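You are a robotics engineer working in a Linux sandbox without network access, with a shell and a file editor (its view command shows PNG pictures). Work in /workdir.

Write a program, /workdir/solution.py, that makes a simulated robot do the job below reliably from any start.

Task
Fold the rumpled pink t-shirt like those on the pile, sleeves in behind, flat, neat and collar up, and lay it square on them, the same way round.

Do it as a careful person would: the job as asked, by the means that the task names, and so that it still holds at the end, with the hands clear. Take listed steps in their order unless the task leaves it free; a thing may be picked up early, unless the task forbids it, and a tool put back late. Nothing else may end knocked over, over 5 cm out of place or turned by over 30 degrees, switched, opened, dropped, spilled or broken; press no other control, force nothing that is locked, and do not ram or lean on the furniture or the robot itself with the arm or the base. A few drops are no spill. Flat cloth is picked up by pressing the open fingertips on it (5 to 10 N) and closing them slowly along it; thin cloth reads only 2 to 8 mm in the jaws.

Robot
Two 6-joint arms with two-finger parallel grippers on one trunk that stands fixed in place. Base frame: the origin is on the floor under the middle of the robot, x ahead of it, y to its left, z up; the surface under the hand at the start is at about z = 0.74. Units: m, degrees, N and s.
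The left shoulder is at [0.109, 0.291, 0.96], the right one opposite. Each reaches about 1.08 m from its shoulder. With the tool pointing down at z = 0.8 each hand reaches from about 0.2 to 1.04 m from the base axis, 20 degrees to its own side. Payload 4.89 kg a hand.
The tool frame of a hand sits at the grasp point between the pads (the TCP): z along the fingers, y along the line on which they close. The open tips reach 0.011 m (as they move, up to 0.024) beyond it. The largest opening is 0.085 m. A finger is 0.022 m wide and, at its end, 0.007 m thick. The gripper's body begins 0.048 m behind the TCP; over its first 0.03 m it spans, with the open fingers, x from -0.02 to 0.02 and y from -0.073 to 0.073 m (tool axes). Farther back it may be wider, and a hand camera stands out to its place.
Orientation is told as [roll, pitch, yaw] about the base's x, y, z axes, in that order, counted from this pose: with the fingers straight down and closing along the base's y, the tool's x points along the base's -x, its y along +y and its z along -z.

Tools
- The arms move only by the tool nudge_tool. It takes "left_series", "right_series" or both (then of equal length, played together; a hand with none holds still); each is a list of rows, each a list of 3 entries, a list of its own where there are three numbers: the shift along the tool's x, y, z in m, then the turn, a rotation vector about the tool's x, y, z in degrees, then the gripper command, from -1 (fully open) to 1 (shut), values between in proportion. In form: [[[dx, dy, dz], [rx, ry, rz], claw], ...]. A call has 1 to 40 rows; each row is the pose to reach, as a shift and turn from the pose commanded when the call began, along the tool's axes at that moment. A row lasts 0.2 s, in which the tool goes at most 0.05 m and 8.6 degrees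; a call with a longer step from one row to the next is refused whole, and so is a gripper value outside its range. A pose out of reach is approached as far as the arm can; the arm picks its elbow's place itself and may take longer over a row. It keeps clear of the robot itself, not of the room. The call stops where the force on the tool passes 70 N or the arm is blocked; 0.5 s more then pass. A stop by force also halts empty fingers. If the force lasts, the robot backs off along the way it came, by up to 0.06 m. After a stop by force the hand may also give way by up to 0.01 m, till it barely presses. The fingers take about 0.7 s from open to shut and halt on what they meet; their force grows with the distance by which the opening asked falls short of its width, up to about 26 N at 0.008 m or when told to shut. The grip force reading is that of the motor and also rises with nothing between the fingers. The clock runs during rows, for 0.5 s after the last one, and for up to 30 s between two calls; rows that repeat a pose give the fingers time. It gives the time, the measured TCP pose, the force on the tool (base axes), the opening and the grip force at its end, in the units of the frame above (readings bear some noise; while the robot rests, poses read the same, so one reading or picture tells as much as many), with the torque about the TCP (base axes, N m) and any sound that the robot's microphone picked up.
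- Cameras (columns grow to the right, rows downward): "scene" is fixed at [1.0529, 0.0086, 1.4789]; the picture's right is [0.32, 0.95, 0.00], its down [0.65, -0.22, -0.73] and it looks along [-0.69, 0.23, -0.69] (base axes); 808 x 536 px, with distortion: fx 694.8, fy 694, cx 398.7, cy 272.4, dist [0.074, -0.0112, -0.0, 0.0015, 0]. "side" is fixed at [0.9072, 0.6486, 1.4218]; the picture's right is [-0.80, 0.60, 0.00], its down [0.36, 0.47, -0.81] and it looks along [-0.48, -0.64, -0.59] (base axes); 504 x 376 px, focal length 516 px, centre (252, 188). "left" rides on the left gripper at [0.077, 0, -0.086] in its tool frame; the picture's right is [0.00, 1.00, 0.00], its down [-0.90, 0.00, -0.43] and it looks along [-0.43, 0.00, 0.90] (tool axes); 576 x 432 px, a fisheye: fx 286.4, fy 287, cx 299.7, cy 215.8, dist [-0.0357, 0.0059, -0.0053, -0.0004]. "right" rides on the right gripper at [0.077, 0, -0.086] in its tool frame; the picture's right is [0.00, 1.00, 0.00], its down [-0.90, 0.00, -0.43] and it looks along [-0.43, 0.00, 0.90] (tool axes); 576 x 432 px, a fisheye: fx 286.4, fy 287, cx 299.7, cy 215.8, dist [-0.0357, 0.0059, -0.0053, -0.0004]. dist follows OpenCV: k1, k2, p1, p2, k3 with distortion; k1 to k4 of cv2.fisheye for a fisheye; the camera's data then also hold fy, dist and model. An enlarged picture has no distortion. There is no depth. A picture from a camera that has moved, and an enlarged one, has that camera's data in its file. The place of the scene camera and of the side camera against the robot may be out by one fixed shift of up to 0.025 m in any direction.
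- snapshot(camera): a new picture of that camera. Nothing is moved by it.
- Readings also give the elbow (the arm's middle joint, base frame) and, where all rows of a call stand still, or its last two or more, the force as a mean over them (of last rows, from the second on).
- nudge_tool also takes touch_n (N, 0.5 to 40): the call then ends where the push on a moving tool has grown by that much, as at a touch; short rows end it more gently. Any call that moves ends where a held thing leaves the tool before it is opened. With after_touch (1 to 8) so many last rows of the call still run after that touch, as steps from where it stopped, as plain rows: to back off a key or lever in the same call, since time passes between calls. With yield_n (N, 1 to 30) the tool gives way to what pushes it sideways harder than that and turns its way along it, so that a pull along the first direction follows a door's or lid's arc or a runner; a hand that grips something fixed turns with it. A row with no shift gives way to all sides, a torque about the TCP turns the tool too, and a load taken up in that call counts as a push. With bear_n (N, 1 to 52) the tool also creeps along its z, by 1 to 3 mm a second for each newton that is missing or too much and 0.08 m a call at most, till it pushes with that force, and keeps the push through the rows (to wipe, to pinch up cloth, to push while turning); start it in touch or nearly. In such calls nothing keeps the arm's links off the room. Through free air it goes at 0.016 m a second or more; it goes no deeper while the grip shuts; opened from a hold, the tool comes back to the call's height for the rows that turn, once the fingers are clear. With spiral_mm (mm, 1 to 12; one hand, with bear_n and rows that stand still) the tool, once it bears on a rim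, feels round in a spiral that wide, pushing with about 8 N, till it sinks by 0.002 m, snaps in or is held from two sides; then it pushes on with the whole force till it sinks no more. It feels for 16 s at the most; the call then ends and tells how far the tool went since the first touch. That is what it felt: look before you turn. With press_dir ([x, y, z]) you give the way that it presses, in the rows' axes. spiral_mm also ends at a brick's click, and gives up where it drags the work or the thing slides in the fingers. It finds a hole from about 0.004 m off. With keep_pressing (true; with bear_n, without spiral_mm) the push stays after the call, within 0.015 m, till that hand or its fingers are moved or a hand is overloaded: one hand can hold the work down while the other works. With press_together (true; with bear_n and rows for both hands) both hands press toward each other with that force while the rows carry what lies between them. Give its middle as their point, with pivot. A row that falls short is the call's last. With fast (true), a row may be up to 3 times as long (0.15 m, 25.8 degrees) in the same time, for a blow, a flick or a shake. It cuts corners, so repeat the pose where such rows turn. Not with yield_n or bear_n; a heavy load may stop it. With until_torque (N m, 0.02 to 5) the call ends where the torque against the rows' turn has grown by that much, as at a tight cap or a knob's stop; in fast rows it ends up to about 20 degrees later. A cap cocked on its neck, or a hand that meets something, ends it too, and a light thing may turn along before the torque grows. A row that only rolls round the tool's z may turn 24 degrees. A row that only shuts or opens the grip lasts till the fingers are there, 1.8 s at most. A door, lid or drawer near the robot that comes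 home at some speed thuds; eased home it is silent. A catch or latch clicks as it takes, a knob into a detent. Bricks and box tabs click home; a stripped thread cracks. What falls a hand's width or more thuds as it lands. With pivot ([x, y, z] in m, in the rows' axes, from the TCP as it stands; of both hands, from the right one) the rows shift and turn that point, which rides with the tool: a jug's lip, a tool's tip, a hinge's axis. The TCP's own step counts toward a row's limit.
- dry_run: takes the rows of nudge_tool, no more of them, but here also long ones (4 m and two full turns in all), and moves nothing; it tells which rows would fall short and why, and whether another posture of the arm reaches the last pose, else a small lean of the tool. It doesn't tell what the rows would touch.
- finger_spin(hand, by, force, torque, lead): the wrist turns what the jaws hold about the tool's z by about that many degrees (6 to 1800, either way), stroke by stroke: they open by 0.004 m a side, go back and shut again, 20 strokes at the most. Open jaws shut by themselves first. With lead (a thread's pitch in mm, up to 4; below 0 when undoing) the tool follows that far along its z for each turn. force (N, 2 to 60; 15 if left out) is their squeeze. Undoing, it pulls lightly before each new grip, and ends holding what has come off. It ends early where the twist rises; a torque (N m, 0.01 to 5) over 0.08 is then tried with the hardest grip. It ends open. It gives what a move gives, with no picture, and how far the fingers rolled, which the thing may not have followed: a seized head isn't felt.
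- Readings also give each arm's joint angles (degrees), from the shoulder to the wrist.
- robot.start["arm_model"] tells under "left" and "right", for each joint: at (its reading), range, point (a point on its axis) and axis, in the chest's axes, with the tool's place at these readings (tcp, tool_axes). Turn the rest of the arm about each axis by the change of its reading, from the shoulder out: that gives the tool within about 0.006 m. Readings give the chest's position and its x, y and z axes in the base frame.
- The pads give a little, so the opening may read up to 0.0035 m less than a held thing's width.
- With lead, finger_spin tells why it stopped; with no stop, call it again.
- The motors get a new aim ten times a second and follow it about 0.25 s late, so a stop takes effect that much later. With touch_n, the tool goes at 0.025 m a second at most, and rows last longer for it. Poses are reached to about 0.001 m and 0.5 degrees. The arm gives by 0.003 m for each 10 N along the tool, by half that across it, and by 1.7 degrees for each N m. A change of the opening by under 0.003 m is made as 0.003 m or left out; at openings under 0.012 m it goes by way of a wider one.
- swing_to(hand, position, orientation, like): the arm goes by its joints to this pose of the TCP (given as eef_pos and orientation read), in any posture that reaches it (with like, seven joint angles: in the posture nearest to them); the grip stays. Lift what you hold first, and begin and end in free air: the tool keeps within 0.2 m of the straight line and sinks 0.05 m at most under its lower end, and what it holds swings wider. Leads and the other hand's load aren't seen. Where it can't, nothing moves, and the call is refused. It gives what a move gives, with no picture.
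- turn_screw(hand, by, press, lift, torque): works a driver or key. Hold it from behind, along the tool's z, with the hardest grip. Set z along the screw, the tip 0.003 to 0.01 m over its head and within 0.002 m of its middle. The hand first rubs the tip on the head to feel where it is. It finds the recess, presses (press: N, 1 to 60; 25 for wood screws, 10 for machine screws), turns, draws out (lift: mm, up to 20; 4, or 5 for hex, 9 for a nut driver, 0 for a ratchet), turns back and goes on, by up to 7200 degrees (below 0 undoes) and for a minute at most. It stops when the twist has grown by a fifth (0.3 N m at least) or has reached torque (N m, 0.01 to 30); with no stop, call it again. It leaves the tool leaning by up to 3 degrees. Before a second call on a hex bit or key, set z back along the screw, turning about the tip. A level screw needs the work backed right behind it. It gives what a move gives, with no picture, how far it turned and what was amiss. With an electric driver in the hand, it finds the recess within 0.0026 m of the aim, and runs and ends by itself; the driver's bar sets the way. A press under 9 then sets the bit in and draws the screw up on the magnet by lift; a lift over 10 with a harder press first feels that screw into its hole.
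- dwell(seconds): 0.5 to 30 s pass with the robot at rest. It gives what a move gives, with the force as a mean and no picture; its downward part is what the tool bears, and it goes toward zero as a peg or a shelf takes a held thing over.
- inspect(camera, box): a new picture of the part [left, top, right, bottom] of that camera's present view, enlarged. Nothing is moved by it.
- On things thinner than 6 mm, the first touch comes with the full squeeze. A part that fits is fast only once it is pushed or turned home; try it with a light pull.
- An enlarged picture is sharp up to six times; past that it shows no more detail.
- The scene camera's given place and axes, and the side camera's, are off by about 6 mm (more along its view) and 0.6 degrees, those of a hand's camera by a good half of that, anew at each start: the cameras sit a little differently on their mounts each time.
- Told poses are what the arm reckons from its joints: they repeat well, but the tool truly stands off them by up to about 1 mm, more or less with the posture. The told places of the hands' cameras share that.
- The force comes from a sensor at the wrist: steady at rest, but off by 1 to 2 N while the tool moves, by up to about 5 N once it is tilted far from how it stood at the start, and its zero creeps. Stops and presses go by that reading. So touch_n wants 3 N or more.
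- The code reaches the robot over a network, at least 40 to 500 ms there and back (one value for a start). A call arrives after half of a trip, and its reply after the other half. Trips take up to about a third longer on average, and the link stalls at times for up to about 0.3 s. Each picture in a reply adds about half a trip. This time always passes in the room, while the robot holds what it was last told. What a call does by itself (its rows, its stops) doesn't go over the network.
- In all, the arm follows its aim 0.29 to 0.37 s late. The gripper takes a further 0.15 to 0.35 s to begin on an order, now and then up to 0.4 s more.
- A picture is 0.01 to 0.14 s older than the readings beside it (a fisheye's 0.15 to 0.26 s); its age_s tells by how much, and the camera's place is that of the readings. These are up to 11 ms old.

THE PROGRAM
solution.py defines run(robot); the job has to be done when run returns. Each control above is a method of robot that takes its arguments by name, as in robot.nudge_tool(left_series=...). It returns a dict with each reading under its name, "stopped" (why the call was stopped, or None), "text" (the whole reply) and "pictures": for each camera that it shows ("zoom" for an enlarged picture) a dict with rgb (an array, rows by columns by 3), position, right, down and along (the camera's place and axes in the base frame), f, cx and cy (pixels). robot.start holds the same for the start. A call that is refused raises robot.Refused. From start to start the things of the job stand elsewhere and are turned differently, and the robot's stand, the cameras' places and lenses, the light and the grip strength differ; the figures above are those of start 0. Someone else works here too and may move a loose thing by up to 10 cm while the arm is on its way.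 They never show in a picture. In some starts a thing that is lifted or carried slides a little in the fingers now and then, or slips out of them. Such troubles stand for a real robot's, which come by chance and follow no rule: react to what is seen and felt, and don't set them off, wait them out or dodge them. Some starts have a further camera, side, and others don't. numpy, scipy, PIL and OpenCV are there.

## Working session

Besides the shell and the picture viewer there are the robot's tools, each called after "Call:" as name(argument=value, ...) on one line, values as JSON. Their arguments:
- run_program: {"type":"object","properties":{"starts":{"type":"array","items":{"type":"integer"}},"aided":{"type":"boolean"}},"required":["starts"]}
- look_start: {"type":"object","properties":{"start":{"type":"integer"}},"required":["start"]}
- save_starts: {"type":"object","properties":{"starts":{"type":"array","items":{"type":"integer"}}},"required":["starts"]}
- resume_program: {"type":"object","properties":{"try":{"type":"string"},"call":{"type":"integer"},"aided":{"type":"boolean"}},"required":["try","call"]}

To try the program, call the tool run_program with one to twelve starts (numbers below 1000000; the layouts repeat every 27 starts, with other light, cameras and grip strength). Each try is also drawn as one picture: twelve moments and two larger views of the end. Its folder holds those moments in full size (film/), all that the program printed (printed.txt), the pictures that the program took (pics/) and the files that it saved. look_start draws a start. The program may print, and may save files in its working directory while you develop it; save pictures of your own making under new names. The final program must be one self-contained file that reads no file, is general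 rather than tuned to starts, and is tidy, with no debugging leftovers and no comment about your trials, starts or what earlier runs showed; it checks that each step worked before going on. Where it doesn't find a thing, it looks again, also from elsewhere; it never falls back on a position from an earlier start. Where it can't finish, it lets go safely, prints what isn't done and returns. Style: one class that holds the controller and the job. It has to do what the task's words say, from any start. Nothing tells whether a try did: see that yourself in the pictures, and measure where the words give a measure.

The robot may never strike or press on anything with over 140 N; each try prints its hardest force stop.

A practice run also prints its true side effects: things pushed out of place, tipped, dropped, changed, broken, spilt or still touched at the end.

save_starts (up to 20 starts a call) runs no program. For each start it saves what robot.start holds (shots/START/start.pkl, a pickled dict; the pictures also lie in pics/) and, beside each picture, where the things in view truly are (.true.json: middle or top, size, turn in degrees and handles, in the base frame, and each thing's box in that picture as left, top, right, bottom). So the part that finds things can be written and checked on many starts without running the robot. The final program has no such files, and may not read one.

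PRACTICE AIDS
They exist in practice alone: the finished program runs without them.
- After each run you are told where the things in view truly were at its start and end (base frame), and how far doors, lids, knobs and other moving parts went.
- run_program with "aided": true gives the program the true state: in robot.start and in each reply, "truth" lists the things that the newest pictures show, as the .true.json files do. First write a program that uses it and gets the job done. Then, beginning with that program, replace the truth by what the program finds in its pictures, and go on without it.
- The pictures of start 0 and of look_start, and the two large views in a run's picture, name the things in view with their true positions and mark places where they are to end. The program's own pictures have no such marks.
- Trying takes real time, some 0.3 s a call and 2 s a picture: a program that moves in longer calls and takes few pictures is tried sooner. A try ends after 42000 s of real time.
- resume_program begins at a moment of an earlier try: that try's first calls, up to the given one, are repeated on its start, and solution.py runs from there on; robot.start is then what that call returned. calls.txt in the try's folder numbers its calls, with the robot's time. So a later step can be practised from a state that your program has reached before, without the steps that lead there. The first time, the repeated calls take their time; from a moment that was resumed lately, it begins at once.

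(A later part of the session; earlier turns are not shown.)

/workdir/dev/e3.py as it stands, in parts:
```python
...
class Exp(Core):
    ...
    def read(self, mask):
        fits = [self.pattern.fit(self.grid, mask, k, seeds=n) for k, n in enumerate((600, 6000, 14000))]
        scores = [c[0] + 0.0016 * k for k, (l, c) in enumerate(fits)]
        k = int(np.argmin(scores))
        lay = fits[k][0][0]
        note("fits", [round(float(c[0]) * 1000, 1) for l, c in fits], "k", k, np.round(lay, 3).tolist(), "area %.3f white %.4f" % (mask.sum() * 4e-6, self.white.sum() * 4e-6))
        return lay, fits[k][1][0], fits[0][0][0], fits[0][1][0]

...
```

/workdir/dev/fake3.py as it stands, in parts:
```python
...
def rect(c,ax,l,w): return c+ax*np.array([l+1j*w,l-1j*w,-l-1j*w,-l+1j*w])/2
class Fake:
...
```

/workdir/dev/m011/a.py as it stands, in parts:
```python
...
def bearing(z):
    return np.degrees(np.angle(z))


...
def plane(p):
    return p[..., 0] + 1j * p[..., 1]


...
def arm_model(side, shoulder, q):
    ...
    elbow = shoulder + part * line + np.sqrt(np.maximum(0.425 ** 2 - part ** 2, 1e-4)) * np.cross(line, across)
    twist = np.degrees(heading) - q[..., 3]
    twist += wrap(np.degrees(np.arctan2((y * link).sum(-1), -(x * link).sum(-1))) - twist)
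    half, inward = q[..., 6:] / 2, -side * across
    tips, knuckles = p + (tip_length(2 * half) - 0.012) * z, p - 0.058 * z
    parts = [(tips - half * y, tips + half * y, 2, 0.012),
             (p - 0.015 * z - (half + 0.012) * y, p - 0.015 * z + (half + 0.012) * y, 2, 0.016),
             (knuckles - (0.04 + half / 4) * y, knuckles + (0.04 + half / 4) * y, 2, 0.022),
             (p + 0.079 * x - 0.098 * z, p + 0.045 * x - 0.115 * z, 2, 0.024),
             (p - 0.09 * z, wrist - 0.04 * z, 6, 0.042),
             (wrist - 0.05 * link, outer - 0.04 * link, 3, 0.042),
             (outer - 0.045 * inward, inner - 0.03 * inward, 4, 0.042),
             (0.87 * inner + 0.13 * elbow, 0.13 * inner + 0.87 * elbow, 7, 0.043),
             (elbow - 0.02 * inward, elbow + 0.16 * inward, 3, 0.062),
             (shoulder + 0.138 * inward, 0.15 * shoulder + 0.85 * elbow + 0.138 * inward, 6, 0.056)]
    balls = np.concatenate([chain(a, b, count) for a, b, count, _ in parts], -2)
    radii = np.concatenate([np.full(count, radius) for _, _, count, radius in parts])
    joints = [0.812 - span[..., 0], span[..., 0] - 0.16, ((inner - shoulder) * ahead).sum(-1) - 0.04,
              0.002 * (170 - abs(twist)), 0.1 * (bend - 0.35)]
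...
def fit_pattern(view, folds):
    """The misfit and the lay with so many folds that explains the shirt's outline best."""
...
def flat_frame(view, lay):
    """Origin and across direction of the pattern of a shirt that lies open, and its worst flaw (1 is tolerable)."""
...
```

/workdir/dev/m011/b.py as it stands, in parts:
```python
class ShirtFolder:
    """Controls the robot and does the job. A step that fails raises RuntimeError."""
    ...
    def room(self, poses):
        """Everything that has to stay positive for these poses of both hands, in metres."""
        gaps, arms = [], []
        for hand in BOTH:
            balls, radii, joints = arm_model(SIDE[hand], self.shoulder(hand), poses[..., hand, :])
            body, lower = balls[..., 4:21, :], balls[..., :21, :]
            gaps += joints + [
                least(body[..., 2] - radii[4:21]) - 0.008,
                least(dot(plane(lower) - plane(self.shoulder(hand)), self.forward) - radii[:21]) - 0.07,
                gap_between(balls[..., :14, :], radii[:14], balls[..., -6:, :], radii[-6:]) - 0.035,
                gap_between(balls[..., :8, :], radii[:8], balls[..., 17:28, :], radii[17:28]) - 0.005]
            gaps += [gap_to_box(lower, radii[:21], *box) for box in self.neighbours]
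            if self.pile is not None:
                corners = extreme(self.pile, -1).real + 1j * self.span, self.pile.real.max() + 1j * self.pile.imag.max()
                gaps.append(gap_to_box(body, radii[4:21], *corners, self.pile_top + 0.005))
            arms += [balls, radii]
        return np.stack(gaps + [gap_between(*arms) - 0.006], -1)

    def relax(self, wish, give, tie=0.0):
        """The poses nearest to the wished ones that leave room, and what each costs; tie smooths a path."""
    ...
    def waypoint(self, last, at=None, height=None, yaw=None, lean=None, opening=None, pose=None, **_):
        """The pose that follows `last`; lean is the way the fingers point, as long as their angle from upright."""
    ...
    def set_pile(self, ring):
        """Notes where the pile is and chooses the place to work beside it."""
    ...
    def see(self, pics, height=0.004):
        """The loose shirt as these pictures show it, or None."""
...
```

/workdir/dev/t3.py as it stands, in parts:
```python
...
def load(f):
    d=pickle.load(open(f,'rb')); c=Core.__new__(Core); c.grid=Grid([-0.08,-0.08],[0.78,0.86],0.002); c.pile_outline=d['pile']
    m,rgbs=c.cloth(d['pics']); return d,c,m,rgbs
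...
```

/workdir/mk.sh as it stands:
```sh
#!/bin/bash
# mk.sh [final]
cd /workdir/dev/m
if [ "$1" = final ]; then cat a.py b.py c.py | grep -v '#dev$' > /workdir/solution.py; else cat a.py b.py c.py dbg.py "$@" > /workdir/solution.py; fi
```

View /workdir/pics/a.png

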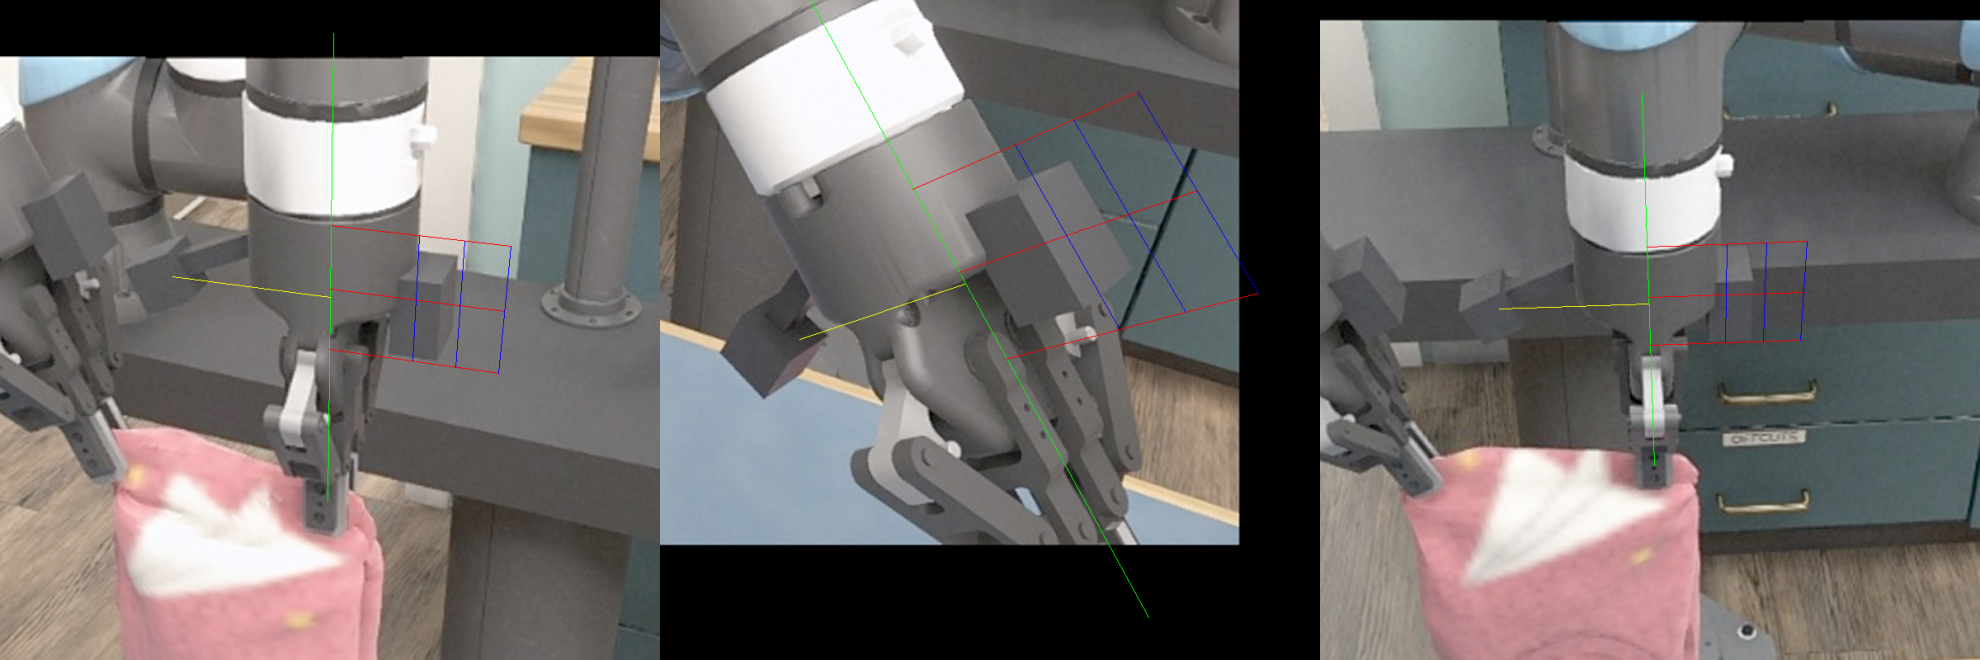

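```bash
cd /workdir; export OMP_NUM_THREADS=1; python3 - <<'E'
import sys,glob,pickle,os,numpy as np; sys.path.insert(0,'/workdir/dev')
from stages import m
from types import SimpleNamespace as N
m.note=lambda *a:0; m.ShirtFolder.debug_view=lambda *a:0
R=[]
for s in (0,1,2,3,4,5,11,14,16,21,22,24):
    d=f'/workdir/runs/011_start{s}'; row=[]
    fs=sorted(glob.glob(d+'/k*.pkl')); i=[k for k,f in enumerate(fs) if 'fold_sides' in f][0]
    for f in (fs[i-1],d+'/k04_lay_flat.pkl'):
        K=pickle.load(open(f,'rb'))
        S=m.ShirtFolder(N(start=None)); S.pile=K['pile']; S.span=S.pile.imag.min(); k=m.plane(K['keys'])
        for pics in ([K['pics'][0]],[K['pics'][1]],K['pics']):
            v=S.see(pics); o,a,fl=m.flat_frame(v,m.fit_pattern(v,0)[1])
            e=(o+m.NECK*a-k[4]); row+=[1000*e.imag if abs(e)<.02 else np.nan]
    P=[f for f in fs if f.endswith('_pile.pkl') and 'put' not in f]
    if P:
        K=pickle.load(open(P[0],'rb')); t=[t for t in K['truth'] if t['name'].startswith('folded')]; c=np.mean([m.plane((np.array(x['centre'])-K['origin'])@K['axes']) for x in t])
        e=complex(eval([l for l in open(d+'/log.txt') if l.startswith('pile (')][0].split()[1]))-c; row+=[1000*e.real,1000*e.imag]
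    else: row+=[np.nan]*2
    print(s,np.round(row)); R.append(row)
print(np.nanmean(R,0).round(1),np.nanstd(R,0).round(1))
E
```

```text
0 [-5. -3. -1. -3. -1. -4. -3.  5.]
1 [-16.  -7. -11.  -2.  12.   4.  -6.  -6.]
2 [-4. -4. -3. nan nan nan -4.  3.]
3 [ 2.  9.  4. nan nan nan nan nan]
4 [ 1.  5.  4. nan nan nan -3.  4.]
5 [-1.  0. -3.  9.  6. 10. -6. 11.]
11 [-10.  -2.  -8.  nan  nan  nan -11.   1.]
14 [ -5. -14. -12.  nan  nan  nan  -3.   3.]
16 [-17. -14. -15.  nan  nan  nan  -2.  -1.]
21 [-6.  1.  0. -1.  4. -1. -5.  1.]
22 [-3.  3.  1.  3. -1.  3. -8.  1.]
24 [-6.  3. -2. -3.  7.  2. -3. -4.]
[-5.7 -1.8 -3.8  0.4  4.6  2.4 -4.8  1.5] [5.8 6.7 5.9 4.5 4.7 4.4 2.6 4.3]
```

```bash
cd /workdir; export OMP_NUM_THREADS=1; python3 - <<'E'
import re
p='dev/m/a.py'; s=open(p).read()
s=s.replace("""             (p + 0.079 * x - 0.098 * z, p + 0.045 * x - 0.115 * z, 2, 0.024),
""","""             (p + 0.079 * x - 0.098 * z, p + 0.045 * x - 0.115 * z, 2, 0.024),
             (p - 0.036 * x - 0.072 * z, p - 0.036 * x - 0.1 * z, 2, 0.021),
""")
open(p,'w').write(s)
p='dev/m/b.py'; s=open(p).read()
s=s.replace("body, lower = balls[..., 4:21, :], balls[..., :21, :]","body, lower = balls[..., 4:23, :], balls[..., :23, :]")
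s=s.replace("radii[4:21]","radii[4:23]").replace("radii[:21]","radii[:23]").replace("balls[..., :14, :], radii[:14]","balls[..., :16, :], radii[:16]").replace("balls[..., 17:28, :], radii[17:28]","balls[..., 19:30, :], radii[19:30]")
open(p,'w').write(s)
E
./mk.sh; cat > dev/land.py <<'E'
import sys,json,glob,pickle,numpy as np
sys.path.insert(0,'/workdir/dev')
from fake3 import m,Fake,rect
np.set_printoptions(legacy='1.25',suppress=True,linewidth=200)
for n in range(27):
    f=Fake(n); S=m.ShirtFolder(f); S.origin=np.array([f.o.real,f.o.imag,.74]); S.axes=m.Rotation.from_euler('z',np.angle(f.turn)).as_matrix()
    c,ax=(f.pc-f.o)/f.turn,f.pa/f.turn; ax*=np.sign(ax.real); S.set_pile(rect(c,ax,.229,.189))
    S.neighbours=[(c+.14-.08j,c+1+1j,.13),(1j*(S.pile.imag.max()+.012),c+1+1j,.28)]
    out=[]
    for u,h,lean in ((.105,.245,30),(0.01,.135,38),(-.075,.074,45)):
        w=np.array([[S.waypoint(np.zeros(7),c+(u+.06j*s)*ax,h,m.bearing(ax)+90,(lean+1j*p)*ax,0) for s,p in ((1,8),(-1,28))]])
        q,cost=S.relax(w,np.array([[[.002,.002,.001,10,8,30]]*2])); d=(q-w)[0]
        out.append('L%s R%s %2.0f/%2.0fmm r%.3f#%-2d'%(q[0,0,3:6].round().astype(int),q[0,1,3:6].round().astype(int),*(1000*np.linalg.norm(d[:,:3],axis=1)),S.room(q).min(),S.room(q).argmin()))
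    print('%2d ax%3.0f'%(n,m.bearing(ax)),' | '.join(out))
E
python3 dev/land.py
```

```text
 0 ax  2 L[ 92   8 -30] R[ 98  34 -57]  0/ 0mm r0.007#12 | L[ 92   9 -51] R[ 93  29 -28]  0/ 0mm r0.010#24 | L[ 93   7 -32] R[ 93  29 -57]  0/ 0mm r0.010#24
 1 ax 12 L[103   8 -30] R[ 92  48 -60]  0/90mm r-0.007#12 | L[103   8 -38] R[102  40 -57]  0/27mm r-0.001#12 | L[ 98   5 -46] R[105  30 -44]  0/ 0mm r0.009#24
 2 ax -4 L[ 84   4 -28] R[ 89  31 -41]  0/ 0mm r0.009#24 | L[ 85   9 -39] R[ 93  35 -37]  0/ 0mm r0.007#10 | L[ 88  10 -45] R[ 96  36 -45]  0/ 0mm r0.007#10
 3 ax-15 L[ 71   4 -33] R[ 77  31 -28]  0/ 0mm r0.009#24 | L[ 72   5 -35] R[ 79  32 -38]  0/ 0mm r0.009#24 | L[110  25 -70] R[108  41 -36] 31/14mm r-0.002#24
 4 ax -2 L[ 84   4 -33] R[ 90  31 -28]  0/ 0mm r0.009#24 | L[ 89  10 -58] R[ 90  30 -33]  0/ 0mm r0.008#10 | L[ 90  10 -46] R[ 98  35 -45]  0/ 0mm r0.007#10
 5 ax  1 L[ 87   4 -33] R[ 93  31 -28]  0/ 0mm r0.009#24 | L[ 94   9 -17] R[ 92  29 -44]  0/ 0mm r0.009#10 | L[93 10  3] R[ 95  31 -20]  0/ 0mm r0.009#10
 6 ax  9 L[ 95   4 -33] R[101  31 -28]  0/ 0mm r0.009#24 | L[ 95   5 -40] R[101  30 -37]  0/ 0mm r0.009#24 | L[ 95   5 -46] R[102  30 -44]  0/ 0mm r0.009#24
 7 ax  2 L[ 88   4 -33] R[ 94  31 -28]  0/ 0mm r0.009#24 | L[ 92   9 -51] R[ 93  29 -28]  0/ 0mm r0.010#24 | L[ 90   7 -47] R[ 97  33 -44]  0/ 0mm r0.008#24
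 8 ax  2 L[ 92   8 -30] R[100  38 -63]  0/ 2mm r0.005#12 | L[ 92   9 -51] R[ 93  29 -28]  0/ 0mm r0.010#24 | L[ 90   7 -45] R[ 98  33 -44]  0/ 0mm r0.008#24
 9 ax  5 L[ 91   4 -33] R[ 97  31 -28]  0/ 0mm r0.009#24 | L[ 92   6 -37] R[ 99  32 -38]  0/ 0mm r0.009#24 | L[ 96   9 -17] R[ 95  28 -46]  0/ 0mm r0.011#1 
10 ax  1 L[ 91   8 -30] R[ 96  37 -65]  0/ 5mm r0.003#12 | L[ 91   9 -53] R[ 92  29 -27]  0/ 0mm r0.009#10 | L[ 90   8 -47] R[ 98  34 -44]  0/ 0mm r0.008#10
11 ax 15 L[101   4 -33] R[107  31 -28]  0/ 0mm r0.009#24 | L[106   7 -21] R[106  29 -46]  0/ 0mm r0.010#24 | L[106   9  -3] R[108  30 -38]  0/ 0mm r0.010#6 
12 ax 15 L[105   7 -25] R[106  29 -50]  0/ 0mm r0.010#24 | L[101   5 -40] R[107  30 -37]  0/ 0mm r0.009#24 | L[101   5 -46] R[108  30 -44]  0/ 0mm r0.009#24
13 ax  0 L[ 86   4 -31] R[ 92  31 -31]  0/ 0mm r0.009#24 | L[ 91  10 -54] R[ 91  29 -26]  0/ 0mm r0.009#10 | L[ 91   9 -47] R[ 99  35 -45]  0/ 0mm r0.007#10
14 ax -1 L[ 89   7 -27] R[ 90  30 -51]  0/ 0mm r0.010#12 | L[ 89   9 -39] R[ 98  36 -38]  0/ 0mm r0.007#10 | L[ 90  10 -46] R[ 99  35 -45]  0/ 0mm r0.007#10
15 ax -5 L[ 86   8 -30] R[ 84  49 -60]  0/21mm r-0.000#12 | L[ 84   8 -39] R[ 92  34 -37]  0/ 0mm r0.007#24 | L[ 87  10 -45] R[ 95  36 -46]  0/ 0mm r0.007#10
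16 ax  5 L[ 91   4 -33] R[ 97  31 -28]  0/ 0mm r0.009#24 | L[ 92   6 -47] R[ 96  30 -31]  0/ 0mm r0.010#24 | L[ 91   5 -46] R[ 98  30 -44]  0/ 0mm r0.009#24
17 ax -6 L[ 80   4 -33] R[ 86  31 -28]  0/ 0mm r0.009#24 | L[ 84   9 -53] R[ 85  30 -29]  0/ 0mm r0.009#10 | L[ 87  10 -44] R[ 94  36 -46]  0/ 0mm r0.007#10
18 ax  6 L[ 92   4 -33] R[ 98  31 -28]  0/ 0mm r0.009#24 | L[ 96   6 -24] R[ 97  29 -47]  0/ 0mm r0.009#24 | L[97  8 -6] R[ 98  30 -34]  0/ 0mm r0.009#10
19 ax  3 L[ 93   8 -30] R[100  38 -65]  0/ 4mm r0.003#12 | L[ 92   8 -50] R[ 94  29 -29]  0/ 0mm r0.009#24 | L[ 90   6 -46] R[ 97  31 -44]  0/ 0mm r0.009#24
20 ax -4 L[ 86   8 -30] R[ 96  39 -61]  0/ 1mm r0.005#12 | L[ 85   9 -39] R[ 93  35 -37]  0/ 0mm r0.007#10 | L[ 88  10 -45] R[ 96  36 -45]  0/ 0mm r0.007#10
21 ax  6 L[ 96   8 -30] R[ 88  45 -62]  0/18mm r-0.000#12 | L[ 92   5 -39] R[ 99  31 -37]  0/ 0mm r0.009#24 | L[ 92   5 -46] R[ 99  30 -44]  0/ 0mm r0.009#24
22 ax  0 L[ 87   4 -26] R[ 93  32 -30]  0/ 0mm r0.009#24 | L[91 11 -5] R[ 92  30 -33]  0/ 0mm r0.009#10 | L[93 11 11] R[ 96  32 -12]  0/ 0mm r0.008#10
23 ax -1 L[ 90   8 -30] R[ 87  51 -58]  0/22mm r-0.001#12 | L[ 90  10 -53] R[ 93  34 -34]  0/ 0mm r0.008#10 | L[ 90  10 -46] R[ 99  35 -45]  0/ 0mm r0.007#10
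24 ax  8 L[ 98   6 -23] R[ 99  29 -46]  0/ 0mm r0.009#24 | L[ 94   5 -40] R[100  30 -37]  0/ 0mm r0.009#24 | L[ 95   5 -38] R[101  31 -46]  0/ 0mm r0.009#24
25 ax -1 L[ 85   4 -33] R[ 91  31 -28]  0/ 0mm r0.009#24 | L[ 92  10 -22] R[ 90  29 -49]  0/ 0mm r0.009#10 | L[90 11 -5] R[ 91  30 -35]  0/ 0mm r0.009#10
26 ax  4 L[ 91   4 -30] R[ 97  32 -39]  0/ 0mm r0.009#24 | L[ 92   7 -48] R[ 95  29 -30]  0/ 0mm r0.010#24 | L[ 90   5 -46] R[ 97  31 -44]  0/ 0mm r0.010#24
```

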